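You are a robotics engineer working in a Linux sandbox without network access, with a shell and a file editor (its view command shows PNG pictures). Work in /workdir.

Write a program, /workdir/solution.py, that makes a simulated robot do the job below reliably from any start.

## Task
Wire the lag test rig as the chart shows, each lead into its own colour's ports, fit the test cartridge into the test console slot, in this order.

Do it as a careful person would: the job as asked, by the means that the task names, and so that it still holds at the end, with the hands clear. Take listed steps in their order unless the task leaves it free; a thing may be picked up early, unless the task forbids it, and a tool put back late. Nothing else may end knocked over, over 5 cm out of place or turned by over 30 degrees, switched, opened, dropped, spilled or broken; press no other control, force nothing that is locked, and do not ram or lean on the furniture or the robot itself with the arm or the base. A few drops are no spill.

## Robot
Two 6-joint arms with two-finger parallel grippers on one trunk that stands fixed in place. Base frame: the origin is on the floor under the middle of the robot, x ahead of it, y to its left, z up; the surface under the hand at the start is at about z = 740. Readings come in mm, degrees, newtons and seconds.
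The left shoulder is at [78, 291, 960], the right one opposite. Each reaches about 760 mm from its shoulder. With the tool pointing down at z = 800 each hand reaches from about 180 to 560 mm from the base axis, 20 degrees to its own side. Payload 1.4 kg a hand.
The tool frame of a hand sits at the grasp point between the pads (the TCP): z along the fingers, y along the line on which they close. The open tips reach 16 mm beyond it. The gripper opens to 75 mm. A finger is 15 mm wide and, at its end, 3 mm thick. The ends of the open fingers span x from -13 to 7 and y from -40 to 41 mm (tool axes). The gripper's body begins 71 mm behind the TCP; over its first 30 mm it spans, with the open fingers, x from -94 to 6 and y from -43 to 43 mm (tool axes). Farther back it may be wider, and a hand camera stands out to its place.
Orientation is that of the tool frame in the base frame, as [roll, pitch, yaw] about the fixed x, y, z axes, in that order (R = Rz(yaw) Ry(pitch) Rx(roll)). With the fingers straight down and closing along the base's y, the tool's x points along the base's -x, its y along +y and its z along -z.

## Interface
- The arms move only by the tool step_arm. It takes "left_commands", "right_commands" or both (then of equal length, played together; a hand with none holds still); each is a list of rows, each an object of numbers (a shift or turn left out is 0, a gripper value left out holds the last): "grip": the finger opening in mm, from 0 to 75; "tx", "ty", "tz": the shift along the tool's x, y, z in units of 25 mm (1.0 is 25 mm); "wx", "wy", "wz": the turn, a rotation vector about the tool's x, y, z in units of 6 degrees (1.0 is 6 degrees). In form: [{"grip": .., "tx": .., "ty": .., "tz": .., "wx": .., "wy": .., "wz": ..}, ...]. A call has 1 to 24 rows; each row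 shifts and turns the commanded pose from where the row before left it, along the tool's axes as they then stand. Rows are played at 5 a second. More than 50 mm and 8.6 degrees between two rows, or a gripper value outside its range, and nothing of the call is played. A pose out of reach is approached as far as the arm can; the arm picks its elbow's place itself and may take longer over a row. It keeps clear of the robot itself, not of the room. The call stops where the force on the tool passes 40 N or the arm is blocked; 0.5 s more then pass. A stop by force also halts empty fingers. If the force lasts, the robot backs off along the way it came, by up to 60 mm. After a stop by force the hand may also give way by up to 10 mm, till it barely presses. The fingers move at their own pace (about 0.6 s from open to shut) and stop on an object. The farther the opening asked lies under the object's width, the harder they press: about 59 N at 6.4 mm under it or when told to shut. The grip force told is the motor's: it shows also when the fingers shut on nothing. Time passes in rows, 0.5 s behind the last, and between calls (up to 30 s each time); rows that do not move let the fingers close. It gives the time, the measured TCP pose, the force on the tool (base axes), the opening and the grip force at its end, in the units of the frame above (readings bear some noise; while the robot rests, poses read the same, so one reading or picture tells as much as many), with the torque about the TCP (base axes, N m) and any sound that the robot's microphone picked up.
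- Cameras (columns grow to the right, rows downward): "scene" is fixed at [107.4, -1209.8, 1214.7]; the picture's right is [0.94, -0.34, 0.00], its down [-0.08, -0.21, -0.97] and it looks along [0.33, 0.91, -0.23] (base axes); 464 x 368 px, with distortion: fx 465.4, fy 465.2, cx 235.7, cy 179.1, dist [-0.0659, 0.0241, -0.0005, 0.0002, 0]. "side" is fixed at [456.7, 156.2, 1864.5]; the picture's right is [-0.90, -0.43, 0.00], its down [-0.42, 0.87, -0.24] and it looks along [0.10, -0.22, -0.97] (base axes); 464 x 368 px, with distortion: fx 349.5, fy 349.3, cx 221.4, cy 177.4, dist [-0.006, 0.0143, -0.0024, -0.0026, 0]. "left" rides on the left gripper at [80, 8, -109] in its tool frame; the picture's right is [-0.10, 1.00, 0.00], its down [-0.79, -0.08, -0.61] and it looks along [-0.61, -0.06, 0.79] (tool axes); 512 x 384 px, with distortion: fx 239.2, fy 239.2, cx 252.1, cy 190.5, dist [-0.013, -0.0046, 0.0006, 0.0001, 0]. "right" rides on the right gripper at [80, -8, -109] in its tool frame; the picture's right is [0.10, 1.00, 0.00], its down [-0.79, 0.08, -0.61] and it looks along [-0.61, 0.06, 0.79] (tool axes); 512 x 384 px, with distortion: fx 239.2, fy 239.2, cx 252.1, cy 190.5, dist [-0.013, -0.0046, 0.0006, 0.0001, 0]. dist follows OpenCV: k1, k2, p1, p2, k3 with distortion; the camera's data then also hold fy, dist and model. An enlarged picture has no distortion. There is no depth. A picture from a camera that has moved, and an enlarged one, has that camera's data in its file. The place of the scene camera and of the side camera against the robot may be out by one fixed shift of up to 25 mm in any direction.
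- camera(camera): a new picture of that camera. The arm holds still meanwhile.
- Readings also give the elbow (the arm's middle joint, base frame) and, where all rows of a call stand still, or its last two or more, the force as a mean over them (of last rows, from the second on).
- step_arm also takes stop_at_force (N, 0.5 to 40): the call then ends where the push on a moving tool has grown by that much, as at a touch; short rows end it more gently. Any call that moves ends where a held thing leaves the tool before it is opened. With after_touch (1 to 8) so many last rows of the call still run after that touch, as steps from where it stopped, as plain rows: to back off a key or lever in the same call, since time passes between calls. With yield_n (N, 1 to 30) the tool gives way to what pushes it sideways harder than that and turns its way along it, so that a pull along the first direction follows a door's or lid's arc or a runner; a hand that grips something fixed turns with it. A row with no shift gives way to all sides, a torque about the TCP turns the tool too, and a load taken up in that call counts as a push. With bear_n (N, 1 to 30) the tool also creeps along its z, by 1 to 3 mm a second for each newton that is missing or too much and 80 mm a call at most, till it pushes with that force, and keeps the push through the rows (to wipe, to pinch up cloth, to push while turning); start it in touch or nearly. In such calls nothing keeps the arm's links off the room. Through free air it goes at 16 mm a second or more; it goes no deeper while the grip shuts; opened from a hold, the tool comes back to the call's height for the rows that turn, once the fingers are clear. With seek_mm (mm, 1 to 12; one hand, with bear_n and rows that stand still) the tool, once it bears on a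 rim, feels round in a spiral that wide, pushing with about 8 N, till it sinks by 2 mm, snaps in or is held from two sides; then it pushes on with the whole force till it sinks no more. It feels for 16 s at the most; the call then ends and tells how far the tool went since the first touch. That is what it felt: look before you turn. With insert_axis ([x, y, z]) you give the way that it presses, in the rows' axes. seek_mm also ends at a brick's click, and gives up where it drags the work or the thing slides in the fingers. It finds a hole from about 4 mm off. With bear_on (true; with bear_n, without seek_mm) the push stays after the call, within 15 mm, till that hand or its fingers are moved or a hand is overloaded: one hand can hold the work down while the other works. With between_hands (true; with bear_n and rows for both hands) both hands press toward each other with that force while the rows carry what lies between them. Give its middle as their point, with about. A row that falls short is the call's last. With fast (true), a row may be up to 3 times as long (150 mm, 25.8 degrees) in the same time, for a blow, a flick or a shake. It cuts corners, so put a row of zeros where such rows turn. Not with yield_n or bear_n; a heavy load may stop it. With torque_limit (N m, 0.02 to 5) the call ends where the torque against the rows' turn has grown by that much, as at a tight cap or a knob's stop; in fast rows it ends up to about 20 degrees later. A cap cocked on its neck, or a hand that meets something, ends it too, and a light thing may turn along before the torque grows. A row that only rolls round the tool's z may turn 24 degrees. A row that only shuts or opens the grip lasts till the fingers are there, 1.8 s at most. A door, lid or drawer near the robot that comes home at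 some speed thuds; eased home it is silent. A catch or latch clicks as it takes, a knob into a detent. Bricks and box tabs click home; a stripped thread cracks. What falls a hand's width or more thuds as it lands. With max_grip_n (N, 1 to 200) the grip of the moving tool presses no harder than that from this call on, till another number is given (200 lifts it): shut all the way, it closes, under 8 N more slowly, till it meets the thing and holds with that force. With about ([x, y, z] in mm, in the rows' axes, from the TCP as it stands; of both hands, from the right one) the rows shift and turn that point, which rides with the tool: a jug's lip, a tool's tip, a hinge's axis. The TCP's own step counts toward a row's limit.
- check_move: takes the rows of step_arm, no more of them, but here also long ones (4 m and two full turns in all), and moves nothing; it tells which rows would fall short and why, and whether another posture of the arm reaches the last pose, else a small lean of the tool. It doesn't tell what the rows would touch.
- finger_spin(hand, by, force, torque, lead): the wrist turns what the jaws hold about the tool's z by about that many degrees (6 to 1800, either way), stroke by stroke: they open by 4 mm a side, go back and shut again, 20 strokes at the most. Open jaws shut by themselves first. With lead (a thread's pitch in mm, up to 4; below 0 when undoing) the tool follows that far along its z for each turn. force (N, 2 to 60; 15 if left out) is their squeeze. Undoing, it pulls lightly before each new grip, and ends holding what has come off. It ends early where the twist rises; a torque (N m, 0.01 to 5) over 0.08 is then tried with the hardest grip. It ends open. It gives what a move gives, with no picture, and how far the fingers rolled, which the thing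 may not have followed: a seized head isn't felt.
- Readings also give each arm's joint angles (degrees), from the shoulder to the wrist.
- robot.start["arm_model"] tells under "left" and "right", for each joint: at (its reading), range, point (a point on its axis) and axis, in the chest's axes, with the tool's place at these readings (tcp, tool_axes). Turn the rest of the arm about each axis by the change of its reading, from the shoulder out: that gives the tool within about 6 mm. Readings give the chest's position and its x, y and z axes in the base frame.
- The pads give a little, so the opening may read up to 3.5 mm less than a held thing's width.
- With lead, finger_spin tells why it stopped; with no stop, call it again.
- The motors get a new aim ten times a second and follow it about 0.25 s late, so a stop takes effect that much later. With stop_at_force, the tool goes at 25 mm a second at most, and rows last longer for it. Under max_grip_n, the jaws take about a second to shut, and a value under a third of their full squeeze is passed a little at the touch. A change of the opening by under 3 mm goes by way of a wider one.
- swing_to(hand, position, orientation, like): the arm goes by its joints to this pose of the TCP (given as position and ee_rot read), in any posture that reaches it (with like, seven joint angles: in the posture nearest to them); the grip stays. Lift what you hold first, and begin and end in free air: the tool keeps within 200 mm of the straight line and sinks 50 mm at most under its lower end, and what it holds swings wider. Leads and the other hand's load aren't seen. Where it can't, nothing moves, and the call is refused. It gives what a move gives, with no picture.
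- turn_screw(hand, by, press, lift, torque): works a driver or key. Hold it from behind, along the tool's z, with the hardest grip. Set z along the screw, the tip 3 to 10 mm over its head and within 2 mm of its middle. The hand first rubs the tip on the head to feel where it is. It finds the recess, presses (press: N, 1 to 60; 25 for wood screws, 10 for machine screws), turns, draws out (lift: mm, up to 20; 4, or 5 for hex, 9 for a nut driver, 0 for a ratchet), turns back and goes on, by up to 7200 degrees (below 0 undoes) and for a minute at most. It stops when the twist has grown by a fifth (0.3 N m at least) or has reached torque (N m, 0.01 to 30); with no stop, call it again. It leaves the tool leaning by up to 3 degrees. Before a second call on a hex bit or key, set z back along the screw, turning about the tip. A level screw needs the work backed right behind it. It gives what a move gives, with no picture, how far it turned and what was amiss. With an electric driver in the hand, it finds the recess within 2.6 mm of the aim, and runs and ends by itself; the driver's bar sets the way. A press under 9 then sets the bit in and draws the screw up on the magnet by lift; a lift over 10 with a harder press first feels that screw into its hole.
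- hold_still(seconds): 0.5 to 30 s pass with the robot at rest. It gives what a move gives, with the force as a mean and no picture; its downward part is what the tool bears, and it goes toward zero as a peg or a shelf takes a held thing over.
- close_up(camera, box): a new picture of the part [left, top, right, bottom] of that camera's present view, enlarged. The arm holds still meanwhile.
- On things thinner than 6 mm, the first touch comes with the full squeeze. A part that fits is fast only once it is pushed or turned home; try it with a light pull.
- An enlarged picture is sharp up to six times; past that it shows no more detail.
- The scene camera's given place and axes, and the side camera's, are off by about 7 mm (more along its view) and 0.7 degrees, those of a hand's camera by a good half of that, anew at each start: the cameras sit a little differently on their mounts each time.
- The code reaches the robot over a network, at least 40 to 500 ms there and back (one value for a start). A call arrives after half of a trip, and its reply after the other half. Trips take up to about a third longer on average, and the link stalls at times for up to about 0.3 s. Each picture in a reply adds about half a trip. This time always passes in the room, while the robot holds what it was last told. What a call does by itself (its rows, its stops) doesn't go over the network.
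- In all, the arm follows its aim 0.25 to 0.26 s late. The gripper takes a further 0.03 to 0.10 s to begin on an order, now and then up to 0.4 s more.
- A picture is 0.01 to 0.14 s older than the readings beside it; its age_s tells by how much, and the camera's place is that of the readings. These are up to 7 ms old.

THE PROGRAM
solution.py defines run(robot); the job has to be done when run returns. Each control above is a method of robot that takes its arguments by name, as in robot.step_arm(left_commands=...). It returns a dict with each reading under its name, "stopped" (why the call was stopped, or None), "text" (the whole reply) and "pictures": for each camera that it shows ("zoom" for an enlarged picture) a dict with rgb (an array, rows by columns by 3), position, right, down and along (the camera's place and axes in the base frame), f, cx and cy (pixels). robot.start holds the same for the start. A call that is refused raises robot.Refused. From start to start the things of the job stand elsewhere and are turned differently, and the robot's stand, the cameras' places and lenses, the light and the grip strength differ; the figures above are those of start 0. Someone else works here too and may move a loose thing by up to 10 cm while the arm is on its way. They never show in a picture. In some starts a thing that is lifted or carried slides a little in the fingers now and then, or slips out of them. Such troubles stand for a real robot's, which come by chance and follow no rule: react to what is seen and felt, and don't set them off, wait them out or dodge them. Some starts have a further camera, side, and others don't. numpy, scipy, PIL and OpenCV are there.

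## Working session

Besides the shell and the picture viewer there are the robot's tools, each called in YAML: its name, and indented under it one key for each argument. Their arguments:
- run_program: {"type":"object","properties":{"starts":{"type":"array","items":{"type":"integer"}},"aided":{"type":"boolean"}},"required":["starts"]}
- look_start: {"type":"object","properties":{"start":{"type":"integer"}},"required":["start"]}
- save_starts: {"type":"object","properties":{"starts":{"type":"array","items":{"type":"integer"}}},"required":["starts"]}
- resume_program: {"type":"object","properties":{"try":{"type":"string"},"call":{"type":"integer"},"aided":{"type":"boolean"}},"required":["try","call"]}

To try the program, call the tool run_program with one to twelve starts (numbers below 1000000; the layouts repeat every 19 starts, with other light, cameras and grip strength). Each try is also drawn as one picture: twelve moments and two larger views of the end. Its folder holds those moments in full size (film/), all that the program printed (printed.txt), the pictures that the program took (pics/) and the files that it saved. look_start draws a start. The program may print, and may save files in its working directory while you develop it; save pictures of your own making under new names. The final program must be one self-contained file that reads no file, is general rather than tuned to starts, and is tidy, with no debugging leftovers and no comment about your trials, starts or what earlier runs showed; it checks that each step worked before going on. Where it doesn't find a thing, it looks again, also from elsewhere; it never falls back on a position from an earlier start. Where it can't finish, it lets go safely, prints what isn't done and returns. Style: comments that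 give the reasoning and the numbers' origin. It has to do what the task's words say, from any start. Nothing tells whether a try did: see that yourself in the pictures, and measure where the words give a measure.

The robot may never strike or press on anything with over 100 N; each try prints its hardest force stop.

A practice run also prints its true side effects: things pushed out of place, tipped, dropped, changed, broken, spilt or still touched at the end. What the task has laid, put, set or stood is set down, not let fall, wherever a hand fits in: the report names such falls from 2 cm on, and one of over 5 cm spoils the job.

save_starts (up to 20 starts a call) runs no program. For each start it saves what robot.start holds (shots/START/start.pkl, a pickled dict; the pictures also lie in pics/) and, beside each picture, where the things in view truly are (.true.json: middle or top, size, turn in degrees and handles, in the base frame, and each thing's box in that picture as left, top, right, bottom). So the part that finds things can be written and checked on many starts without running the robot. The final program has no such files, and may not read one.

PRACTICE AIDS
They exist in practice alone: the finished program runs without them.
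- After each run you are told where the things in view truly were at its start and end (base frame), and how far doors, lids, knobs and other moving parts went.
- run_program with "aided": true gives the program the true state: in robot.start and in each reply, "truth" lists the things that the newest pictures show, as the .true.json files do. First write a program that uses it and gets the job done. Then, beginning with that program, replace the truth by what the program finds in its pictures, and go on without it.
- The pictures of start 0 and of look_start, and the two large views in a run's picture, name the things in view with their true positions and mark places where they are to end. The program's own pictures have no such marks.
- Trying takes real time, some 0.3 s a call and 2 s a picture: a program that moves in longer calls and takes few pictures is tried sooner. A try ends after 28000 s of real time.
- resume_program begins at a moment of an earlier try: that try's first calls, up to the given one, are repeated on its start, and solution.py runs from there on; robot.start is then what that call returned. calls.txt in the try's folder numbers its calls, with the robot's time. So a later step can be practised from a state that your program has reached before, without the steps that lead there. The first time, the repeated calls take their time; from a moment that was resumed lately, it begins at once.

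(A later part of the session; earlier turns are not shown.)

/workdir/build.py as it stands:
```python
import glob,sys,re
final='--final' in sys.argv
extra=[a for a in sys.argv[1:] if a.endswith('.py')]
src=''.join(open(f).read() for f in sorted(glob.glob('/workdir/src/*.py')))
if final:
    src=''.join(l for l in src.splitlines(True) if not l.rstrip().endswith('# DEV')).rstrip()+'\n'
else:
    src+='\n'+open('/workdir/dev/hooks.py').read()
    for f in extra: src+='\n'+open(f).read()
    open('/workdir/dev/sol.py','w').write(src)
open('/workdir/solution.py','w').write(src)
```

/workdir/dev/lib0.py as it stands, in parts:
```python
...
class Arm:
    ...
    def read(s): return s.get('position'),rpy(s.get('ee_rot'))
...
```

```bash
cd /workdir && cat src/p_wire.py
```

```text
# --------------------------------------------------------------------------------------- wiring
WIGGLE, NOD = np.array([0, 0, 0, 0, 2.5, 0]), np.array([0, 0.8, 0, 0, 0, 0])     # about friction's size
LIGHT_TOUCH = np.array([0, 0, 0, -2.2, 0, 0])   # the wrist's pitch alone then presses with 1 N
MOST_LEAD = 136.0           # a command 150 mm from the hand stops the arm as blocked
HOME = 11.5                 # a pin is 14 mm deep when home, and 9.5 at most before the port's catch


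class Wiring:
    def __init__(self, place):
        self.place, self.rig = place, place.rig
        self.loose = {colour: [] for colour in COLOURS}     # where the loose plugs were last seen
        self.covers = collections.Counter()                 # (upper, lower): a loose lead on another
        self.lost = collections.Counter()                   # how often a lead was looked for in vain
        self.stuck = collections.Counter()                  # by port: how often its plug stuck halfway
        self.made_way = set()                               # ports before which room has been made
        self.missed_at = np.zeros(3)                        # where a plug last failed to show from close by
        self.tried = collections.defaultdict(list)          # by port: the grasps at its plug so far

    # ---- finding
    def open_ports(self, colour):
        return [index for index in ports_of(colour) if index not in self.place.plugged]

    def take_stock(self, arm):
        """Note the plugs in that arm's half of the bench, and the leads that lie on or by them."""
        for y in (110, -90):
            point = self.rig.world([-125, self.place.middle(arm) + arm.sign * y, 0])
            self.place.face(arm, point, 320)
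            scene = Scene(self.place, point, [self.place.zoom(arm, point, 2)])
            for colour, known in self.loose.items():
                for plug in scene.loose_plugs(colour)[:2]:
                    if len(known) < 2 and all(norm(plug[:2] - other[:2]) > 12 for other in known):
                        known.append(plug)
                        near = plug[:3] + patch(range(0, 42, 2), range(-14, 15)) @ rot(plug[3] * Z).T
                        for other in set(COLOURS) - {colour}:
                            self.covers[other, colour] += 10 * (scene.shows(other, near[None]) > 0.3).mean()

    def pairs(self, colour):
        """The lead's loose plugs, each with its port: the left one goes left, so as not to twist it."""
        plugs, ports = self.loose[colour], self.open_ports(colour)
        if len(plugs) == 2:
            left = rot(90 * Z) @ (level(plugs[0][3]) + level(plugs[1][3]) + 0.5 * X)
            return list(zip(sorted(plugs, key=lambda plug: -plug[:3] @ left), ports))
        return [(plug, min(ports, key=lambda index: norm(self.rig.port(index) - plug[:3]))) for plug in plugs if ports]

    def order(self):
        """The order of leads in which the wired ones are least in the way of the rest."""
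        def hinders(first, later):
            # A wired lead is a U, 185 mm deep, whose bend stays near where it lay.
            ends = np.array([-PORTS[index][1] for index in ports_of(first)])
            bends = [self.rig.local(plug[:3] - 160 * level(plug[3]))[1] for plug in self.loose[first]]
            bend = np.clip(np.mean(bends + [ends.mean()]), ends[1] - 20, ends[0] + 20)
            xs, cost = np.linspace(-185, 0, 60), self.covers[later, first]
            for end, (plug, index) in itertools.product(ends, self.pairs(later)):
                ys = end + (bend - end) * ramp(xs, -40, -185) ** 1.6
                at, tail = (self.rig.local(plug[:3] - back * level(plug[3])) for back in (0, 90))
                cost += (1 + ramp(at[0], -110, -50)) / (1 + (np.hypot(xs - at[0], ys - at[1]).min() / 20) ** 3)
                # Worst is a plug that has to be carried over a cable that its own passes under.
                sides = np.array([point[1] - np.interp(point[0], xs, ys) for point in (at, tail)])
                sides *= np.sign(-PORTS[index][1] - end)
                cost += 3 * ramp(sides[0], 10, -10) * ramp(sides[1], -20, 10) * ramp(at[0], -190, -160)
            return cost

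        cost = {pair: hinders(*pair) for pair in itertools.permutations(COLOURS, 2)}
        return min(itertools.permutations(COLOURS),
                   key=lambda order: sum(map(cost.get, itertools.combinations(order, 2))))

    def locate(self, colour):
        """Look for the lead's loose plugs: where they were, at its ports, then ever farther off."""
        before_ports = self.rig.world([-100, -np.mean([PORTS[i][1] for i in ports_of(colour)]), PLUG_RADIUS])
        known, count = self.loose[colour], len(self.open_ports(colour))
        points = [np.r_[np.mean(known, 0)[:2], before_ports[2]]] if known else []
        for point in points + [before_ports + [x, y, 0] for x, y in [(20, 0), (-110, 0), (-30, -150), (-30, 150)]]:
            plugs = []
            for _ in range(2):
                point = self.rig.world(np.clip(self.rig.local(point), [-240, -720, 0], [-60, 10, PLUG_RADIUS]))
                scene = self.place.look_around(point)
                plugs = scene.loose_plugs(colour, plugs + known, 1.4 if self.lost[colour] else 1.7)[:count]
                if not plugs or norm(np.mean(plugs, 0)[:2] - point[:2]) < 70:
                    break
                point = np.mean(plugs, 0)[:3]
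            if plugs:
                # A plug that is hidden just now is taken to lie where it did.
                known = sorted(known, key=lambda old: -norm(old[:3] - plugs[0][:3]))
                self.loose[colour] = (plugs + known * (len(known) == 2))[:count]
                near = [plug for other in COLOURS for plug in self.loose[other]
                        if scene.shows(other, plug[None, None, :3]) > 0.3]
                return [LeadEnd(self.place, scene, colour, plug, near) for plug in plugs]
        self.lost[colour] += 1
        raise Failed(f"no loose {colour} plug is to be seen")

    def choose(self, colour):
        """Which plug goes next, into which port, and by which grasp."""
        ends, choices = self.locate(colour), []
        pairs = self.pairs(colour)
        for end, (k, (plug, index)) in itertools.product(ends, enumerate(pairs)):
            grasp = end.best_grasp(index, self.tried[index]) if plug is end.plug else None
            if grasp:
                # The other plug stays put only if this one goes away from it; else it is pushed to the fronts.
                apart = (1 - 2 * k) * (self.rig.port(index) - pairs[k - 1][0][:3])[1]
                choices.append((grasp.cost + 1.5 * ramp(apart, 150, -20), end, index, grasp))
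        if not choices:
            raise Failed(f"neither hand gets at the {colour} plug")
        return min(choices, key=lambda choice: choice[0])[1:]

    # ---- picking up and laying down
    def lower(self, grasp, target):
        """Line the fingers up over the target, then go straight down, slowly at the last."""
        arm, point = grasp.arm, grasp.point
        weights = np.diag([0.5, 1, 0.15]) @ rot((90 - heading(grasp.axes[:, 1])) * Z)
        arm.settle(point, np.r_[target[:2], arm.where(point)[2]], grasp.axes, 1.0, weights, 4)
        drop = (arm.where(point) - target)[2]
        arm.shift(*(min(left - drop, 0) * Z for left in (6, 4, 2, 0)), step=6, rest=3)
        if (arm.where(point) - target)[2] > 3:  # the soft wrist gives way to a mere brush with a cable
            log("short", weights @ (arm.where(point) - target) / [0.5, 1, 0.15])  # DEV
            arm.shift(target - arm.where(point), step=2, rest=3)
        log("down", weights @ (arm.where(point) - target) / [0.5, 1, 0.15])  # DEV

    def strayed(self, end, grasp, aside):
        """From right over it: how far the lead lies to the side of its line, moved by aside."""
        picture = self.place.zoom(grasp.arm, grasp.target, 2.5)
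        own = colour_maps(self.rig.balanced(picture), picture.scale(grasp.target))[end.colour] * picture.clear(0.5)
        offsets = np.arange(-14, 14.1, 0.5)[:, None] * level(heading(grasp.axes[:, 1]))
        points = end.line[grasp.back - 6:grasp.back + 12] + aside + offsets[:, None]
        profile = ndimage.gaussian_filter1d(picture.sample(picture.project(points), own).mean(1), grasp.width / 2)
        best = (profile - norm(offsets) / 80).argmax()
        log("strayed", offsets[best] @ grasp.axes[:, 1], profile[best])  # DEV
        return offsets[best] * (profile[best] > 0.25)

    def pick(self, end, index, grasp):
        arm, point, axes, plug = grasp.arm, grasp.point, grasp.axes, end.plug
        self.tried[index].append(grasp)
        log("PLUG", end.colour, arm.side, self.rig.local(plug[:3]), plug[3:], "cost", grasp.cost, grasp.direct, grasp.back, grasp.opening, None if grasp.entry is None else (grasp.entry - grasp.target) @ axes[:, 1])  # DEV
        height = max(grasp.target[2] + 20, end.top(grasp.target[None], 45) + 15)
        self.place.travel(arm, putting(point, np.r_[grasp.target[:2], height], axes), grip=grasp.opening)
        # A last look from close by: is it still there, and how far to the side?
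        picture = self.place.zoom(arm, plug[:3], 4)
        fit = Fit([(picture, picture.clear(1))], lying, plug_outline, plug, [3, 3, 2, 5, 4], 4)
        shift = (fit.values[:3] - plug[:3]) @ rot(plug[3] * Z)
        log("hover", shift, fit.values[3] - plug[3], fit.share(), len(fit.parts))  # DEV
        # If the look round has twice found it here, other leads merely hide it from this side.
        if len(fit.parts) > 60 and (fit.share() < 0.45 or norm(shift) > 9) and norm(plug[:3] - self.missed_at) > 6:
            self.missed_at = plug[:3]
            raise Failed(f"the {end.colour} plug no longer shows where it lay")
        aside = (fit.values[:3] - plug[:3]) * (fit.share() > 0.55 and norm(shift) < 9)
        # Too low a grasp does no harm; from too high a one the round body slips out.
        aside[2] = max(aside[2] - 1.5, self.rig.bench + PLUG_RADIUS - grasp.target[2])
        if grasp.entry is not None:
            arm.move(putting(point, np.r_[grasp.entry[:2], height] + aside, axes), grip=1, step=8)
            self.lower(grasp, grasp.entry + aside)
            arm.move(putting(point, np.r_[grasp.target[:2], grasp.entry[2]] + aside, axes), step=5, rest=1)
            arm.grip(grasp.opening)
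        if grasp.entry is not None or grasp.width < 8:      # parting the cables may have moved this one
            aside = aside + self.strayed(end, grasp, aside)
        self.lower(grasp, grasp.target + aside - 0.5 * Z)
        if grasp.width < 8 and grasp.target[2] < self.rig.bench + 9:    # a thin cable is taken off the bench itself
            arm.ease_to(arm.pressing(FINGERTIP, -3 * Z, 2, 1), rest=2)
            log("pressed", arm.where(point) - grasp.target - aside)  # DEV
            arm.ease_to(arm.at_rest)
            self.place.zoom(arm, grasp.target, 4)  # DEV
        arm.grip(0)
        log("closed", arm.gap)  # DEV
        # The pads give: the opening reads 10 on a plug, 2 on a cable, and 13 on a plug and another's pin.
        if not 0.4 < arm.gap < grasp.width + 0.5:
            raise Failed(f"the fingers have shut beside the {end.colour} lead, or on more than it")

    def lift(self, end, grasp, goal):
        """Draw the plug out from under other leads, and raise it over all that lies on its way."""
        way_out = end.way_out(grasp)
        top = end.top(np.linspace(grasp.target, goal, 12), 45)
        rise = np.clip(top + 22, self.rig.bench + 36, self.rig.bench + 80) - grasp.target[2]
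        log("lift", way_out, rise)  # DEV
        grasp.arm.shift(4 * Z, way_out + 5 * Z, way_out + max(rise, 8) * Z, step=12)

    def carry(self, arm, p, r):
        """Take the held plug over to that pose, by stages; if the lead holds the hand back, return."""
        start, axes = arm.pose()
        way, turn = np.r_[p[:2], max(p[2], start[2])] - start, rotvec(r @ axes.T)
        for share in np.linspace(0, 1, int(norm(way) / 45) + 2)[1:]:
            arm.move((start + share * way, rot(share * turn) @ axes), step=16, rest=1, insist=False)
            if norm((arm.q_command - arm.q)[3:5]) > 6:      # 5 N; a free lead bends the wrist by 1 to 4 degrees
                arm.move((start, axes), step=16, insist=False)
                raise Failed("the lead has caught on something")

    def lay_anew(self, end, index, grasp):
        """Put the lifted plug on a free spot, from where it can be taken directly."""
        spot, (p, r) = end.free_spot(index, grasp)
        log("lay anew", self.rig.local(spot[:3]), spot[3])  # DEV
        self.carry(grasp.arm, p, r)
        grasp.arm.move((p + 13 * Z, r), step=14, rest=1)
        grasp.arm.move((p + Z, r), step=3)
        end.plug[:4] = spot
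        self.place.let_go(grasp.arm)

    def make_way(self, colour):
        """Lay back the other leads' plugs that lie right before this lead's ports."""
        for index, other in itertools.product(self.open_ports(colour), COLOURS):
            def in_the_way(plug):
                return norm((plug[:2] - self.rig.port(index)[:2]) / [85, 26]) < 1

            if other != colour and (index, other) not in self.made_way and any(map(in_the_way, self.loose[other])):
                self.made_way.add((index, other))
                log("MAKE WAY", index, other)  # DEV
                for end in [end for end in self.locate(other) if in_the_way(end.plug)][:1]:
                    goal = next(port for plug, port in self.pairs(other) if plug is end.plug)
                    grasp = end.best_grasp(goal)
                    if grasp:
                        self.pick(end, goal, grasp)
                        self.lift(end, grasp, grasp.target - 60 * X)
                        self.lay_anew(end, goal, grasp)
                        self.tried[goal].clear()

    # ---- the plug in the fingers
    def pin_picture(self, arm, hold):
        tip, axes = in_hand(hold)
        picture = self.place.zoom(arm, arm.where(tip - 8 * axes[:, 0]), 5)
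        picture.gap = 2 * PLUG_RADIUS           # the pads give, so the opening reads too small
        return picture

    def measure_hold(self, picture, hold, reach=3.0):
        """How the plug lies in the fingers; if it isn't as expected, it may have slid or turned."""
        view = [(picture, picture.clear(0.4))]
        fit = Fit(view, held, plug_outline, hold, [4, 0.7, 3, 2, 8], reach)
        if fit.share() < 0.72:
            fit = max([fit] + [Fit(view, held, plug_outline, [hold[0] + x, 0, z, 0, rise], [4, 0.7, 3, 2, 8], 3)
                               for x in (-6, 0, 6) for z in (-3, 2) for rise in (-12, 0, 12)], key=Fit.share)
        log("hold", fit.values, fit.share(), fit.share(PIN))  # DEV
        return fit.values if fit.share() > 0.55 else None

    def snagged(self, picture, colour, hold):
        """Whether another lead shows on the held plug's body; it would be dragged and kinked."""
        tip, axes = held(picture, hold)
        body, nose = (picture.cover([tip + np.vstack([5.6 * CIRCLE - back * X for back in (18, rear)]) @ axes.T], 0)
                      * picture.clear(0.5) > 0 for rear in (38, 20))
        rgb = cv2.GaussianBlur(self.rig.balanced(picture), (0, 0), 3)
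        shares = [(hue_strength(rgb, hue)[body] > 0.4).mean() for other, hue in HUES.items() if other != colour]
        if colour in HUES:                      # black and white have no hue, but nor has the gloss on its nose
            shares.append((hue_strength(rgb, HUES[colour])[body & ~nose] < 0.12).mean() - 0.05)
        log("snag", max(shares))  # DEV
        return max(shares) > 0.15

    # ---- plugging in
    def depth(self, arm, index, tip):
        return (arm.where(tip) - self.rig.port(index)) @ self.rig.axes[:, 0]

    def aim(self, arm, index, hold):
        """From one picture: the hold, the tip's place from the hole's middle, and, supposing that
        the pin's round end rests on the front, how far off the hole it does."""
        picture, inward = self.pin_picture(arm, hold), self.rig.axes[:, 0]
        seen = self.measure_hold(picture, hold, 1.5)
        if seen is None:
            raise Failed("the plug does not show between the fingers")
        # Against the port's rings the pin's end is uncertain, so only a real slide is taken over.
        hold = seen if norm(in_hand(seen)[0] - in_hand(hold)[0]) > 1.2 else hold
        tip, axes = held(picture, hold)
        hole = self.rig.fit_ring(picture, index, picture.clear(0.3, plug_pieces(tip, axes)), 3.5)
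        log("  noring" if hole is None else "  ring ok", lvl=2)  # DEV
        hole = self.rig.port(index) if hole is None else hole
        ray = tip - 1.6 * axes[:, 0] - picture.eye
        resting = picture.eye + ray * ((hole - picture.eye) @ inward - 1.6) / (ray @ inward)
        return hold, tip - hole, resting + 1.6 * inward - hole

    def touch(self, arm, index, hold, allowance):
        """Line the pin up and swing it onto the hole by the wrist's pitch alone; returns the hold.

        With all other joints stuck in their friction, this swing is exact and meets the front softly.
        It raises the plug's nose by 3 degrees, so the plug starts that much nose down.
        """
        tip, inward = in_hand(hold)[0], self.rig.axes[:, 0]
        axes = rot(3 * self.rig.axes[:, 1]) @ self.place.home_pose(index, hold)[1]
        lever = -arm.jacobian(arm.q, tip)[:3, 3]
        swing = unit(lever)
        start = -0.1 * inward - 7 * swing + 0.3 * Z
        arm.move(putting(tip, self.rig.port(index) + start, axes), step=7, rest=3)
        hold, offset, _ = self.aim(arm, index, hold)
        tip = in_hand(hold)[0]
        hole = arm.where(tip) - offset + allowance
        if arm.settle(tip, hole + start, arm.pose()[1], 0.8, np.eye(3) - 0.85 * np.outer(swing, swing), 6) > 12:
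            raise Failed("something keeps the plug from its port")
        angle = ((hole - arm.where(tip)) @ swing + 1) / norm(lever)
        step = LIGHT_TOUCH - angle * np.eye(6)[3]
        arm.play([arm.at_rest + share * step for share in (0.5, 0.75, 1)], rest=1)
        return hold

    def push_home(self, arm, index, tip):
        """Press harder and harder, shaking the joints out of their friction, till the port snaps."""
        arm.heard = ""
        for force in (8, 11, 13, 15, 17, 19, 21, 23):
            command = arm.pressing(tip, force * self.rig.axes[:, 0], 3, 1)
            excess = max(1, norm(arm.forward(command)[0] - arm.forward(arm.q)[0]) / MOST_LEAD)
            command = arm.q + (command - arm.q) / excess
            arm.ease_to(command, [command + NOD, command - np.roll(NOD, 1), command])
            log("push", force, (arm.where(tip) - self.rig.port(index)) @ self.rig.axes, arm.heard)  # DEV
            if "snap" in arm.heard or self.depth(arm, index, tip) < 2.5 or excess > 1.15:
                break
        depth = PIN_LENGTH if "snap" in arm.heard else min(self.depth(arm, index, tip), HOME - 1)
        if depth > 5:
            self.place.plugged[index] = depth
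            arm.ease_to(arm.at_rest)
            self.place.let_go(arm)

    def pull_out(self, arm, index, tip):
        """Pull harder and harder, in small steps, since the soft wrist springs back as the pin comes free."""
        for force in np.arange(4, 14, 1.5):
            command = arm.pressing(tip, force * self.rig.axes @ [-1, 0, 0.1], 3, 1)
            arm.ease_to(command, [command + NOD, command - np.roll(NOD, 1), command])
            log("pull", force, (arm.where(tip) - self.rig.port(index)) @ self.rig.axes)  # DEV
            if self.depth(arm, index, tip) < 2:
                del self.place.plugged[index]
                arm.ease_to(arm.at_rest)
                return arm.shift(-20 * X, -30 * X + 12 * Z, step=8)
        raise Failed("the plug neither goes home nor comes out")

    def plug_in(self, arm, index, hold):
        self.carry(arm, *self.place.home_pose(index, hold, -18))
        allowance = np.zeros(3)                 # a miss tends to repeat itself, so the next aim allows for it
        for _ in range(5):
            hold = self.touch(arm, index, hold, allowance)
            for slides in range(3):
                # The hole's chamfer takes the pin from 2 mm off; a sideways wiggle widens that.
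                tip = in_hand(hold)[0]
                command = arm.pressing(tip, 4.5 * self.rig.axes[:, 0])
                arm.ease_to(command, [command + side * WIGGLE + nod * NOD for side in (1, -1) for nod in (0, 1)]
                            + [command])
                log("feel", (arm.where(tip) - self.rig.port(index)) @ self.rig.axes)  # DEV
                if self.depth(arm, index, tip) > 1:
                    self.push_home(arm, index, tip)
                if index in self.place.plugged:
                    return
                arm.ease_to(arm.at_rest + LIGHT_TOUCH)
                hold, _, miss = self.aim(arm, index, hold)
                log("MISS", _ @ self.rig.axes, miss @ self.rig.axes)  # DEV
                if not slides and norm(miss) < 8:
                    allowance = np.clip(allowance - 0.7 * miss, -5, 5)
                if norm(miss) > 3:              # outside the raised rim, over which it won't slide
                    break
                # Slide the pin along the front, by elbow and wrist, till it drops into the hole.
                step = np.zeros(6)
                step[2:5] = np.linalg.lstsq(arm.jacobian(arm.q, in_hand(hold)[0])[:3, 2:5], -miss, rcond=0.05)[0]
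                step *= abs(step) > [9, 9, 0.2, 0, 0.1, 9]
                command = arm.at_rest + LIGHT_TOUCH + np.sign(step) * [0, 0, 1.1, 0, 1.4, 0]
                arm.play([command + step / 2, command + step], rest=1)
            arm.ease_to(arm.at_rest - LIGHT_TOUCH)
            arm.move(self.place.home_pose(index, hold, -20), step=10)
        raise Failed("the pin does not find its hole")

    def next_plug(self, colour):
        """Take one loose plug of that lead and plug it in, or lay it where that can be done."""
        end, index, grasp = self.choose(colour)
        log("PORT", index)  # DEV
        arm, hold = grasp.arm, np.array([grasp.back - HOLD_AT, 0, 0, 0, 0])
        self.pick(end, index, grasp)
        self.lift(end, grasp, self.rig.port(index) - 40 * X)
        picture = self.pin_picture(arm, hold)
        hold = self.measure_hold(picture, hold) if grasp.direct else None
        if hold is not None and self.snagged(picture, colour, hold):
            raise Failed("another lead has come up with the plug")
        if (hold is None or not self.place.serves(arm, index, hold)
                or self.place.room(*self.place.home_pose(index, hold), 12) < 0.5):
            return self.lay_anew(end, index, grasp)
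        self.plug_in(arm, index, hold)
        self.loose[colour] = [other for other in self.loose[colour] if other is not end.plug]
        if self.place.plugged[index] < HOME:
            self.check([index])

    def check(self, indices):
        """See which of these ports hold their plug, and push home any plug that sticks halfway."""
        scene = self.place.look_around(np.mean([self.rig.port(index) for index in indices], 0) - 45 * X)
        for index in indices:
            depth = scene.depth_in(index)
            log("CHECK", index, depth)  # DEV
            # The pictures give the depth to a millimetre; in doubt it counts whether the port snapped.
            limit = HOME - 1 if self.place.plugged.pop(index, 0) > HOME else HOME + 1
            if depth is not None:
                self.place.plugged[index] = PIN_LENGTH if depth > limit else min(depth, HOME - 1)
        for index in indices:
            if self.place.plugged.get(index, HOME) < HOME:
                self.finish(scene, index)

    def finish(self, scene, index):
        """Grasp a plug that sticks halfway anew and push it home; every third time, pull it out instead."""
        self.stuck[index] += 1
        pull, inward = self.stuck[index] % 3 == 0, self.rig.axes[:, 0]
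        tip = self.rig.port(index) + self.place.plugged[index] * inward
        end = LeadEnd(self.place, scene, PORTS[index][0], np.r_[tip - HOLD_AT * inward, self.rig.pose[3], 0])
        # With the hand lying flatter the soft wrist has a shorter lever, and presses harder.
        grasp = end.best_grasp(index, (), (31, 34), [(PITCH, 0, 0.2)] + [(44, 0, 0), (36, 0, 0.1)] * (not pull))
        if grasp is None:
            raise Failed("neither hand gets at the plug in its port")
        self.pick(end, index, grasp)
        arm, (p, r) = grasp.arm, grasp.arm.pose()
        if pull:
            self.pull_out(arm, index, (tip - p) @ r)
            self.loose[end.colour].append(end.plug)
            self.lay_anew(end, index, grasp)
        else:
            self.push_home(arm, index, (tip - p) @ r)
        if arm.squeezing:
            raise Failed("the plug does not go farther in")

    def missing(self):
        return [index for index in range(len(PORTS)) if self.place.plugged.get(index, 0) < HOME]

    def wire(self, order):
        """One round: wire what is open, then look at all ports."""
        log("ORDER", order, [len(v) for v in self.loose.values()])  # DEV
        self.lost.clear()
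        for colour in order:
            for _ in range(7):
                if self.open_ports(colour) and self.lost[colour] < 2:
                    ckpt(self, colour)  # DEV
                    self.place.attempt(self.make_way, colour)
                    self.place.attempt(self.next_plug, colour)
        for group in (range(10, 14), range(7, 10), range(4, 7), range(4)):
            ckpt(self, None)  # DEV
            self.place.attempt(self.check, group)
```

```bash
cd /workdir && python3 build.py --final && python3 dev/lint.py; python3 build.py && python3 -c "
import ast;ast.parse(open('solution.py').read())"
```

```text
unused global PIN
unused global COLLAR
unused global RELIEF
UNDEFINED attempt trouble
default never overridden __init__ loose
2186 lines; over 120: []
```

run_program:
  starts: [20021,30001,30003,30004,30008,30009,30013,30015,30017,30018,30019,30007]

```text
start 20021: the program ran to its end; ended at 1221 s after 832 calls; force stops 0; side effects: none; picture: runs/034_start20021/film.png
truly, at the start (base frame, mm): yellow lead middle [326.0, 186.0, 743.0]; yellow plug middle [440.0, 195.0, 746.0], turned -97.0 degrees; yellow plug middle [434.0, 149.0, 746.0], turned -97.0 degrees; white lead middle [404.0, 306.0, 743.0]; white plug middle [507.0, 355.0, 746.0], turned -76.0 degrees; white plug middle [518.0, 310.0, 746.0], turned -76.0 degrees; green lead middle [320.0, 7.0, 743.0]; green plug middle [429.0, -3.0, 746.0], turned -105.0 degrees; green plug middle [430.0, -26.0, 746.0], turned -99.0 degrees; blue lead middle [378.0, 66.0, 743.0]; blue plug middle [489.0, 100.0, 746.0], turned -84.0 degrees; blue plug middle [491.0, 55.0, 746.0], turned -87.0 degrees; red lead middle [281.0, -121.0, 743.0]; red plug middle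 [385.0, -75.0, 746.0], turned -76.0 degrees; red plug middle [396.0, -120.0, 746.0], turned -77.0 degrees; black lead middle [404.0, -324.0, 743.0]
truly, at the end (base frame, mm): yellow lead middle [441.0, 262.0, 756.0]; yellow plug middle [548.0, 338.0, 770.0], turned -90.0 degrees; yellow plug middle [548.0, 203.0, 770.0], turned -89.0 degrees; white lead middle [442.0, 249.0, 756.0]; white plug middle [547.0, 302.0, 770.0], turned -90.0 degrees; white plug middle [548.0, 169.0, 770.0], turned -90.0 degrees; green lead middle [441.0, 41.0, 757.0]; green plug middle [548.0, 119.0, 770.0], turned -89.0 degrees; green plug middle [548.0, -19.0, 770.0], turned -90.0 degrees; blue lead middle [444.0, 22.0, 756.0]; blue plug middle [548.0, 85.0, 770.0], turned -89.0 degrees; blue plug middle [548.0, -53.0, 770.0], turned -91.0 degrees; red lead middle [441.0, -15.0, 758.0]; red plug middle [548.0, 51.0, 770.0], turned -90.0 degrees; red plug middle [548.0, -87.0, 770.0], turned -90.0 degrees; black lead middle [445.0, -179.0, 759.0]
next_plug: the yellow plug no longer shows where it lay
All leads are wired and the cartridge is fitted.

start 30001: the program ran to its end; ended at 989 s after 609 calls; force stops 0; side effects: none; picture: runs/034_start30001/film.png
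truly, at the start (base frame, mm): yellow lead middle [377.0, 153.0, 743.0]; yellow plug middle [491.0, 167.0, 746.0], turned -95.0 degrees; yellow plug middle [487.0, 121.0, 746.0], turned -95.0 degrees; white lead middle [371.0, 224.0, 743.0]; white plug middle [483.0, 251.0, 746.0], turned -88.0 degrees; white plug middle [484.0, 205.0, 746.0], turned -88.0 degrees; green lead middle [341.0, -64.0, 743.0]; green plug middle [452.0, -37.0, 746.0], turned -88.0 degrees; green plug middle [453.0, -83.0, 746.0], turned -88.0 degrees; blue lead middle [329.0, 40.0, 743.0]; blue plug middle [443.0, 50.0, 746.0], turned -96.0 degrees; blue plug middle [437.0, 5.0, 746.0], turned -96.0 degrees; red lead middle [289.0, -178.0, 743.0]; red plug middle [397.0, -139.0, 746.0], turned -82.0 degrees; red plug middle [403.0, -185.0, 746.0], turned -82.0 degrees; black lead middle [360.0, -364.0, 743.0]
truly, at the end (base frame, mm): yellow lead middle [442.0, 209.0, 757.0]; yellow plug middle [548.0, 288.0, 770.0], turned -90.0 degrees; yellow plug middle [548.0, 153.0, 770.0], turned -89.0 degrees; white lead middle [441.0, 191.0, 756.0]; white plug middle [548.0, 252.0, 770.0], turned -90.0 degrees; white plug middle [548.0, 119.0, 770.0], turned -90.0 degrees; green lead middle [441.0, -6.0, 756.0]; green plug middle [548.0, 69.0, 770.0], turned -89.0 degrees; green plug middle [548.0, -69.0, 770.0], turned -90.0 degrees; blue lead middle [442.0, -22.0, 755.0]; blue plug middle [548.0, 35.0, 770.0], turned -90.0 degrees; blue plug middle [548.0, -103.0, 770.0], turned -91.0 degrees; red lead middle [441.0, -66.0, 758.0]; red plug middle [548.0, 1.0, 770.0], turned -89.0 degrees; red plug middle [548.0, -137.0, 770.0], turned -90.0 degrees; black lead middle [439.0, -260.0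, 756.0]
All leads are wired and the cartridge is fitted.

start 30003: the program ran to its end; ended at 1397 s after 920 calls; force stops 0; side effects: none; picture: runs/034_start30003/film.png
truly, at the start (base frame, mm): yellow lead middle [367.0, 194.0, 743.0]; yellow plug middle [479.0, 217.0, 746.0], turned -90.0 degrees; yellow plug middle [479.0, 171.0, 746.0], turned -90.0 degrees; white lead middle [403.0, 440.0, 738.0]; white plug middle [508.0, 393.0, 746.0], turned -126.0 degrees; white plug middle [480.0, 356.0, 746.0], turned -127.0 degrees; green lead middle [329.0, 43.0, 743.0]; green plug middle [443.0, 33.0, 746.0], turned -106.0 degrees; green plug middle [430.0, -11.0, 746.0], turned -106.0 degrees; blue lead middle [305.0, 133.0, 743.0]; blue plug middle [419.0, 130.0, 746.0], turned -103.0 degrees; blue plug middle [409.0, 85.0, 746.0], turned -103.0 degrees; red lead middle [357.0, -122.0, 744.0]; red plug middle [454.0, -65.0, 746.0], turned -71.0 degrees; red plug middle [469.0, -108.0, 746.0], turned -71.0 degrees; black lead middle [411.0, -368.0, 743.0]
truly, at the end (base frame, mm): yellow lead middle [443.0, 259.0, 756.0]; yellow plug middle [548.0, 338.0, 770.0], turned -90.0 degrees; yellow plug middle [547.0, 203.0, 770.0], turned -90.0 degrees; white lead middle [440.0, 241.0, 756.0]; white plug middle [548.0, 302.0, 769.0], turned -91.0 degrees; white plug middle [548.0, 169.0, 770.0], turned -90.0 degrees; green lead middle [443.0, 35.0, 755.0]; green plug middle [548.0, 119.0, 770.0], turned -89.0 degrees; green plug middle [547.0, -19.0, 770.0], turned -90.0 degrees; blue lead middle [441.0, 15.0, 759.0]; blue plug middle [548.0, 85.0, 770.0], turned -90.0 degrees; blue plug middle [548.0, -53.0, 770.0], turned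 -91.0 degrees; red lead middle [469.0, -56.0, 766.0]; red plug middle [548.0, 50.0, 770.0], turned 92.0 degrees; red plug middle [548.0, -87.0, 770.0], turned 90.0 degrees; black lead middle [440.0, -198.0, 753.0]
next_plug: the fingers have shut beside the blue lead, or on more than it
All leads are wired and the cartridge is fitted.

start 30004: the program ran to its end; ended at 1048 s after 656 calls; force stops 0; side effects: none; picture: runs/034_start30004/film.png
truly, at the start (base frame, mm): yellow lead middle [322.0, 145.0, 743.0]; yellow plug middle [418.0, 207.0, 746.0], turned -69.0 degrees; yellow plug middle [435.0, 164.0, 746.0], turned -69.0 degrees; white lead middle [349.0, 359.0, 743.0]; white plug middle [455.0, 316.0, 746.0], turned -124.0 degrees; white plug middle [429.0, 278.0, 746.0], turned -124.0 degrees; green lead middle [350.0, -4.0, 744.0]; green plug middle [461.0, 12.0, 746.0], turned -89.0 degrees; green plug middle [463.0, -32.0, 746.0], turned -94.0 degrees; blue lead middle [398.0, 37.0, 743.0]; blue plug middle [496.0, 97.0, 746.0], turned -70.0 degrees; blue plug middle [511.0, 52.0, 746.0], turned -71.0 degrees; red lead middle [391.0, -86.0, 743.0]; red plug middle [503.0, -64.0, 746.0], turned -91.0 degrees; red plug middle [502.0, -110.0, 746.0], turned -91.0 degrees; black lead middle [386.0, -292.0, 743.0]
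truly, at the end (base frame, mm): yellow lead middle [441.0, 265.0, 756.0]; yellow plug middle [548.0, 338.0, 770.0], turned -90.0 degrees; yellow plug middle [547.0, 203.0, 770.0], turned -89.0 degrees; white lead middle [442.0, 248.0, 755.0]; white plug middle [548.0, 302.0, 770.0], turned -90.0 degrees; white plug middle [548.0, 169.0, 770.0], turned -90.0 degrees; green lead middle [441.0, 42.0, 757.0]; green plug middle [548.0, 119.0, 770.0], turned -89.0 degrees; green plug middle [548.0, -19.0, 770.0], turned -89.0 degrees; blue lead middle [443.0, 22.0, 755.0]; blue plug middle [548.0, 85.0, 770.0], turned -90.0 degrees; blue plug middle [547.0, -53.0, 770.0], turned -91.0 degrees; red lead middle [440.0, -17.0, 757.0]; red plug middle [547.0, 51.0, 770.0], turned -90.0 degrees; red plug middle [548.0, -87.0, 770.0], turned -89.0 degrees; black lead middle [439.0, -211.0, 756.0]
All leads are wired and the cartridge is fitted.

start 30008: the program ran to its end; ended at 1336 s after 714 calls; force stops 0; side effects: none; picture: runs/034_start30008/film.png
truly, at the start (base frame, mm): yellow lead middle [333.0, 233.0, 744.0]; yellow plug middle [442.0, 244.0, 746.0], turned -89.0 degrees; yellow plug middle [447.0, 226.0, 746.0], turned -85.0 degrees; white lead middle [331.0, 292.0, 744.0]; white plug middle [431.0, 357.0, 746.0], turned -67.0 degrees; white plug middle [437.0, 313.0, 746.0], turned -65.0 degrees; green lead middle [296.0, 11.0, 743.0]; green plug middle [399.0, 61.0, 746.0], turned -76.0 degrees; green plug middle [411.0, 17.0, 746.0], turned -76.0 degrees; blue lead middle [383.0, 126.0, 743.0]; blue plug middle [492.0, 161.0, 746.0], turned -84.0 degrees; blue plug middle [497.0, 115.0, 746.0], turned -84.0 degrees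; red lead middle [385.0, -84.0, 743.0]; red plug middle [480.0, -19.0, 746.0], turned -67.0 degrees; red plug middle [498.0, -61.0, 746.0], turned -67.0 degrees; black lead middle [335.0, -323.0, 743.0]
truly, at the end (base frame, mm): yellow lead middle [445.0, 308.0, 752.0]; yellow plug middle [548.0, 388.0, 770.0], turned -90.0 degrees; yellow plug middle [548.0, 253.0, 770.0], turned -90.0 degrees; white lead middle [463.0, 267.0, 762.0]; white plug middle [548.0, 352.0, 770.0], turned -89.0 degrees; white plug middle [548.0, 219.0, 770.0], turned -90.0 degrees; green lead middle [441.0, 94.0, 756.0]; green plug middle [548.0, 169.0, 770.0], turned -89.0 degrees; green plug middle [548.0, 31.0, 770.0], turned -90.0 degrees; blue lead middle [442.0, 78.0, 755.0]; blue plug middle [548.0, 135.0, 770.0], turned -90.0 degrees; blue plug middle [548.0, -3.0, 770.0], turned -91.0 degrees; red lead middle [441.0, 34.0, 757.0]; red plug middle [548.0, 101.0, 770.0], turned -89.0 degrees; red plug middle [548.0, -37.0, 770.0], turned -90.0 degrees; black lead middle [439.0, -153.0, 758.0]
next_plug: another lead has come up with the plug
next_plug: another lead has come up with the plug
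next_plug: another lead has come up with the plug
All leads are wired and the cartridge is fitted.

start 30009: the program ran to its end; ended at 974 s after 637 calls; force stops 0; side effects: none; picture: runs/034_start30009/film.png
truly, at the start (base frame, mm): yellow lead middle [370.0, 193.0, 743.0]; yellow plug middle [481.0, 219.0, 746.0], turned -88.0 degrees; yellow plug middle [482.0, 173.0, 746.0], turned -88.0 degrees; white lead middle [339.0, 310.0, 743.0]; white plug middle [447.0, 355.0, 746.0], turned -91.0 degrees; white plug middle [446.0, 309.0, 746.0], turned -91.0 degrees; green lead middle [330.0, 32.0, 743.0]; green plug middle [443.0, 19.0, 746.0], turned -108.0 degrees; green plug middle [429.0, -25.0, 746.0], turned -108.0 degrees; blue lead middle [384.0, 120.0, 743.0]; blue plug middle [497.0, 135.0, 746.0], turned -94.0 degrees; blue plug middle [494.0, 89.0, 746.0], turned -94.0 degrees; red lead middle [393.0, -138.0, 743.0]; red plug middle [479.0, -68.0, 746.0], turned -69.0 degrees; red plug middle [511.0, -116.0, 746.0], turned -66.0 degrees; black lead middle [399.0, -250.0, 743.0]
truly, at the end (base frame, mm): yellow lead middle [443.0, 256.0, 756.0]; yellow plug middle [548.0, 338.0, 770.0], turned -89.0 degrees; yellow plug middle [548.0, 203.0, 770.0], turned -90.0 degrees; white lead middle [441.0, 239.0, 756.0]; white plug middle [548.0, 302.0, 770.0], turned -91.0 degrees; white plug middle [548.0, 169.0, 770.0], turned -90.0 degrees; green lead middle [441.0, 44.0, 757.0]; green plug middle [548.0, 119.0, 770.0], turned -89.0 degrees; green plug middle [548.0, -19.0, 770.0], turned -90.0 degrees; blue lead middle [442.0, 28.0, 755.0]; blue plug middle [548.0, 85.0, 770.0], turned -90.0 degrees; blue plug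 middle [548.0, -53.0, 770.0], turned -91.0 degrees; red lead middle [441.0, -18.0, 757.0]; red plug middle [548.0, 51.0, 770.0], turned -90.0 degrees; red plug middle [548.0, -87.0, 770.0], turned -90.0 degrees; black lead middle [440.0, -214.0, 764.0]
All leads are wired and the cartridge is fitted.

start 30013: the program ran to its end; ended at 1076 s after 679 calls; force stops 0; side effects: none; picture: runs/034_start30013/film.png
truly, at the start (base frame, mm): yellow lead middle [268.0, 214.0, 743.0]; yellow plug middle [377.0, 250.0, 746.0], turned -83.0 degrees; yellow plug middle [382.0, 205.0, 746.0], turned -83.0 degrees; white lead middle [259.0, 296.0, 743.0]; white plug middle [362.0, 347.0, 746.0], turned -75.0 degrees; white plug middle [373.0, 302.0, 746.0], turned -75.0 degrees; green lead middle [268.0, 95.0, 743.0]; green plug middle [381.0, 79.0, 746.0], turned -110.0 degrees; green plug middle [365.0, 35.0, 746.0], turned -110.0 degrees; blue lead middle [348.0, 143.0, 743.0]; blue plug middle [462.0, 140.0, 746.0], turned -103.0 degrees; blue plug middle [452.0, 95.0, 746.0], turned -103.0 degrees; red lead middle [284.0, -9.0, 743.0]; red plug middle [397.0, -28.0, 746.0], turned -111.0 degrees; red plug middle [380.0, -71.0, 746.0], turned -111.0 degrees; black lead middle [357.0, -341.0, 743.0]
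truly, at the end (base frame, mm): yellow lead middle [393.0, 309.0, 758.0]; yellow plug middle [498.0, 388.0, 770.0], turned -90.0 degrees; yellow plug middle [498.0, 253.0, 770.0], turned -90.0 degrees; white lead middle [391.0, 289.0, 754.0]; white plug middle [498.0, 352.0, 770.0], turned -90.0 degrees; white plug middle [498.0, 219.0, 770.0], turned -90.0 degrees; green lead middle [392.0, 89.0, 757.0]; green plug middle [498.0, 169.0, 770.0], turned -89.0 degrees; green plug middle [498.0, 31.0, 770.0], turned -90.0 degrees; blue lead middle [391.0, 73.0, 756.0]; blue plug middle [498.0, 135.0, 770.0], turned -90.0 degrees; blue plug middle [498.0, -3.0, 770.0], turned -91.0 degrees; red lead middle [391.0, 34.0, 758.0]; red plug middle [498.0, 101.0, 770.0], turned -89.0 degrees; red plug middle [498.0, -37.0, 770.0], turned -90.0 degrees; black lead middle [389.0, -153.0, 757.0]
next_plug: another lead has come up with the plug
All leads are wired and the cartridge is fitted.

start 30015: the program ran to its end; ended at 1395 s after 749 calls; force stops 0; side effects: none; picture: runs/034_start30015/film.png
truly, at the start (base frame, mm): yellow lead middle [326.0, 186.0, 743.0]; yellow plug middle [440.0, 195.0, 746.0], turned -97.0 degrees; yellow plug middle [434.0, 149.0, 746.0], turned -97.0 degrees; white lead middle [404.0, 306.0, 743.0]; white plug middle [507.0, 355.0, 746.0], turned -76.0 degrees; white plug middle [518.0, 310.0, 746.0], turned -76.0 degrees; green lead middle [320.0, 7.0, 743.0]; green plug middle [429.0, -3.0, 746.0], turned -105.0 degrees; green plug middle [430.0, -26.0, 746.0], turned -99.0 degrees; blue lead middle [378.0, 66.0, 743.0]; blue plug middle [489.0, 100.0, 746.0], turned -84.0 degrees; blue plug middle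 [491.0, 55.0, 746.0], turned -87.0 degrees; red lead middle [281.0, -121.0, 743.0]; red plug middle [385.0, -75.0, 746.0], turned -76.0 degrees; red plug middle [396.0, -120.0, 746.0], turned -77.0 degrees; black lead middle [404.0, -324.0, 743.0]
truly, at the end (base frame, mm): yellow lead middle [441.0, 267.0, 757.0]; yellow plug middle [548.0, 338.0, 770.0], turned -90.0 degrees; yellow plug middle [548.0, 203.0, 770.0], turned -90.0 degrees; white lead middle [442.0, 249.0, 755.0]; white plug middle [548.0, 302.0, 770.0], turned -90.0 degrees; white plug middle [548.0, 169.0, 770.0], turned -90.0 degrees; green lead middle [441.0, 49.0, 756.0]; green plug middle [548.0, 119.0, 770.0], turned -90.0 degrees; green plug middle [548.0, -19.0, 770.0], turned -90.0 degrees; blue lead middle [446.0, 31.0, 761.0]; blue plug middle [547.0, 85.0, 770.0], turned -90.0 degrees; blue plug middle [548.0, -53.0, 770.0], turned -90.0 degrees; red lead middle [440.0, -15.0, 758.0]; red plug middle [548.0, 51.0, 770.0], turned -90.0 degrees; red plug middle [548.0, -87.0, 770.0], turned -90.0 degrees; black lead middle [442.0, -221.0, 756.0]
next_plug: the fingers have shut beside the purple lead, or on more than it
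All leads are wired and the cartridge is fitted.

start 30017: the program ran to its end; ended at 1207 s after 743 calls; force stops 1, the hardest at 40 N; side effects: none; picture: runs/034_start30017/film.png
truly, at the start (base frame, mm): yellow lead middle [341.0, 240.0, 743.0]; yellow plug middle [450.0, 276.0, 746.0], turned -83.0 degrees; yellow plug middle [455.0, 230.0, 746.0], turned -83.0 degrees; white lead middle [307.0, 316.0, 743.0]; white plug middle [414.0, 356.0, 746.0], turned -81.0 degrees; white plug middle [421.0, 310.0, 746.0], turned -81.0 degrees; green lead middle [256.0, 15.0, 743.0]; green plug middle [358.0, 67.0, 746.0], turned -74.0 degrees; green plug middle [371.0, 20.0, 746.0], turned -76.0 degrees; blue lead middle [330.0, 167.0, 743.0]; blue plug middle [443.0, 183.0, 746.0], turned -93.0 degrees; blue plug middle [441.0, 137.0, 746.0], turned -93.0 degrees; red lead middle [346.0, 71.0, 743.0]; red plug middle [459.0, 55.0, 746.0], turned -110.0 degrees; red plug middle [444.0, 12.0, 746.0], turned -110.0 degrees; black lead middle [281.0, -234.0, 743.0]
truly, at the end (base frame, mm): yellow lead middle [392.0, 309.0, 757.0]; yellow plug middle [498.0, 388.0, 770.0], turned -90.0 degrees; yellow plug middle [498.0, 253.0, 770.0], turned -90.0 degrees; white lead middle [391.0, 292.0, 756.0]; white plug middle [498.0, 352.0, 770.0], turned -91.0 degrees; white plug middle [498.0, 219.0, 770.0], turned -90.0 degrees; green lead middle [398.0, 94.0, 764.0]; green plug middle [498.0, 169.0, 770.0], turned -94.0 degrees; green plug middle [497.0, 31.0, 770.0], turned -90.0 degrees; blue lead middle [393.0, 74.0, 762.0]; blue plug middle [498.0, 135.0, 770.0], turned -90.0 degrees; blue plug middle [498.0, -3.0, 770.0], turned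 -91.0 degrees; red lead middle [408.0, 76.0, 772.0]; red plug middle [496.0, 101.0, 770.0], turned -89.0 degrees; red plug middle [497.0, -37.0, 770.0], turned -90.0 degrees; black lead middle [390.0, -168.0, 757.0]
next_plug: the white plug no longer shows where it lay
next_plug: the fingers have shut beside the green lead, or on more than it
next_plug: left arm: stopped in row 8 (left hand): the force on the tool passed its limit at 40 N (the readings are from after the stop); the commanded pose is now the measured one
next_plug: left arm: the robot holds the hand off
next_plug: left arm: the robot holds the hand off
check: left arm: the robot holds the hand off
check: left arm: the robot holds the hand off
check: left arm: the robot holds the hand off
check: left arm: the robot holds the hand off
stand_aside: left arm: the robot holds the hand off
stand_aside: left arm: the robot holds the hand off
stand_aside: left arm: the robot holds the hand off
stand_aside: left arm: the robot holds the hand off
next_plug: left arm: the robot holds the hand off
next_plug: left arm: the robot holds the hand off
All leads are wired and the cartridge is fitted.

start 30018: the program ran to its end; ended at 1237 s after 660 calls; force stops 0; side effects: none; picture: runs/034_start30018/film.png
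truly, at the start (base frame, mm): yellow lead middle [272.0, 215.0, 743.0]; yellow plug middle [387.0, 215.0, 746.0], turned -102.0 degrees; yellow plug middle [377.0, 170.0, 746.0], turned -102.0 degrees; white lead middle [306.0, 324.0, 743.0]; white plug middle [418.0, 301.0, 746.0], turned -113.0 degrees; white plug middle [400.0, 259.0, 746.0], turned -113.0 degrees; green lead middle [332.0, -66.0, 743.0]; green plug middle [416.0, 12.0, 746.0], turned -58.0 degrees; green plug middle [440.0, -28.0, 746.0], turned -60.0 degrees; blue lead middle [273.0, 41.0, 743.0]; blue plug middle [364.0, 109.0, 746.0], turned -65.0 degrees; blue plug middle [384.0, 68.0, 746.0], turned -65.0 degrees; red lead middle [278.0, -122.0, 744.0]; red plug middle [369.0, -53.0, 746.0], turned -60.0 degrees; red plug middle [388.0, -93.0, 746.0], turned -65.0 degrees; black lead middle [329.0, -196.0, 747.0]
truly, at the end (base frame, mm): yellow lead middle [391.0, 265.0, 757.0]; yellow plug middle [498.0, 338.0, 770.0], turned -90.0 degrees; yellow plug middle [498.0, 203.0, 770.0], turned -90.0 degrees; white lead middle [392.0, 248.0, 755.0]; white plug middle [498.0, 302.0, 770.0], turned -90.0 degrees; white plug middle [498.0, 169.0, 770.0], turned -90.0 degrees; green lead middle [392.0, 39.0, 755.0]; green plug middle [498.0, 119.0, 770.0], turned -89.0 degrees; green plug middle [498.0, -19.0, 770.0], turned -90.0 degrees; blue lead middle [391.0, 25.0, 757.0]; blue plug middle [497.0, 85.0, 770.0], turned -89.0 degrees; blue plug middle [498.0, -53.0, 770.0], turned -91.0 degrees; red lead middle [393.0, -29.0, 755.0]; red plug middle [498.0, 51.0, 770.0], turned -90.0 degrees; red plug middle [498.0, -87.0, 770.0], turned -90.0 degrees; black lead middle [400.0, -225.0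, 764.0]
All leads are wired and the cartridge is fitted.

start 30019: the program ran to its end; ended at 1334 s after 721 calls; force stops 0; side effects: none; picture: runs/034_start30019/film.png
truly, at the start (base frame, mm): yellow lead middle [394.0, 154.0, 743.0]; yellow plug middle [500.0, 197.0, 746.0], turned -79.0 degrees; yellow plug middle [508.0, 152.0, 746.0], turned -79.0 degrees; white lead middle [383.0, 333.0, 743.0]; white plug middle [500.0, 323.0, 746.0], turned -124.0 degrees; white plug middle [474.0, 286.0, 746.0], turned -124.0 degrees; green lead middle [357.0, -3.0, 744.0]; green plug middle [466.0, 8.0, 746.0], turned -97.0 degrees; green plug middle [472.0, -34.0, 746.0], turned -96.0 degrees; blue lead middle [361.0, 52.0, 744.0]; blue plug middle [474.0, 100.0, 746.0], turned -75.0 degrees; blue plug middle [463.0, 62.0, 746.0], turned -66.0 degrees; red lead middle [314.0, -128.0, 743.0]; red plug middle [415.0, -75.0, 746.0], turned -74.0 degrees; red plug middle [428.0, -119.0, 746.0], turned -74.0 degrees; black lead middle [387.0, -323.0, 743.0]
truly, at the end (base frame, mm): yellow lead middle [452.0, 259.0, 759.0]; yellow plug middle [547.0, 203.0, 770.0], turned -89.0 degrees; yellow plug middle [548.0, 338.0, 770.0], turned -90.0 degrees; white lead middle [443.0, 221.0, 756.0]; white plug middle [548.0, 302.0, 770.0], turned -90.0 degrees; white plug middle [548.0, 169.0, 770.0], turned -90.0 degrees; green lead middle [441.0, 53.0, 755.0]; green plug middle [548.0, 119.0, 770.0], turned -89.0 degrees; green plug middle [548.0, -19.0, 770.0], turned -91.0 degrees; blue lead middle [441.0, 15.0, 756.0]; blue plug middle [548.0, 85.0, 770.0], turned -90.0 degrees; blue plug middle [548.0, -53.0, 770.0], turned -90.0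 degrees; red lead middle [441.0, -16.0, 756.0]; red plug middle [548.0, 51.0, 770.0], turned -90.0 degrees; red plug middle [548.0, -87.0, 770.0], turned -91.0 degrees; black lead middle [439.0, -206.0, 755.0]
next_plug: the fingers have shut beside the purple lead, or on more than it
All leads are wired and the cartridge is fitted.

start 30007: the program ran to its end; ended at 1168 s after 690 calls; force stops 0; side effects: none; picture: runs/034_start30007/film.png
truly, at the start (base frame, mm): yellow lead middle [351.0, 206.0, 744.0]; yellow plug middle [463.0, 223.0, 746.0], turned -92.0 degrees; yellow plug middle [463.0, 179.0, 746.0], turned -93.0 degrees; white lead middle [359.0, 258.0, 744.0]; white plug middle [468.0, 305.0, 746.0], turned -73.0 degrees; white plug middle [466.0, 266.0, 746.0], turned -70.0 degrees; green lead middle [321.0, 39.0, 743.0]; green plug middle [434.0, 25.0, 746.0], turned -109.0 degrees; green plug middle [420.0, -19.0, 746.0], turned -109.0 degrees; blue lead middle [406.0, 110.0, 743.0]; blue plug middle [518.0, 134.0, 746.0], turned -90.0 degrees; blue plug middle [518.0, 88.0, 746.0], turned -90.0 degrees; red lead middle [276.0, -112.0, 743.0]; red plug middle [387.0, -82.0, 746.0], turned -86.0 degrees; red plug middle [390.0, -127.0, 746.0], turned -86.0 degrees; black lead middle [293.0, -331.0, 743.0]
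truly, at the end (base frame, mm): yellow lead middle [441.0, 275.0, 755.0]; yellow plug middle [548.0, 338.0, 770.0], turned -90.0 degrees; yellow plug middle [548.0, 203.0, 770.0], turned -90.0 degrees; white lead middle [454.0, 235.0, 761.0]; white plug middle [548.0, 302.0, 770.0], turned 90.0 degrees; white plug middle [548.0, 169.0, 770.0], turned 90.0 degrees; green lead middle [441.0, 45.0, 756.0]; green plug middle [548.0, 119.0, 770.0], turned -89.0 degrees; green plug middle [548.0, -19.0, 770.0], turned -90.0 degrees; blue lead middle [442.0, 28.0, 755.0]; blue plug middle [548.0, 85.0, 770.0], turned -90.0 degrees; blue plug middle [548.0, -53.0, 770.0], turned -91.0 degrees; red lead middle [440.0, -15.0, 757.0]; red plug middle [547.0, 51.0, 770.0], turned -90.0 degrees; red plug middle [547.0, -87.0, 769.0], turned -90.0 degrees; black lead middle [439.0, -211.0, 756.0]
All leads are wired and the cartridge is fitted.
```

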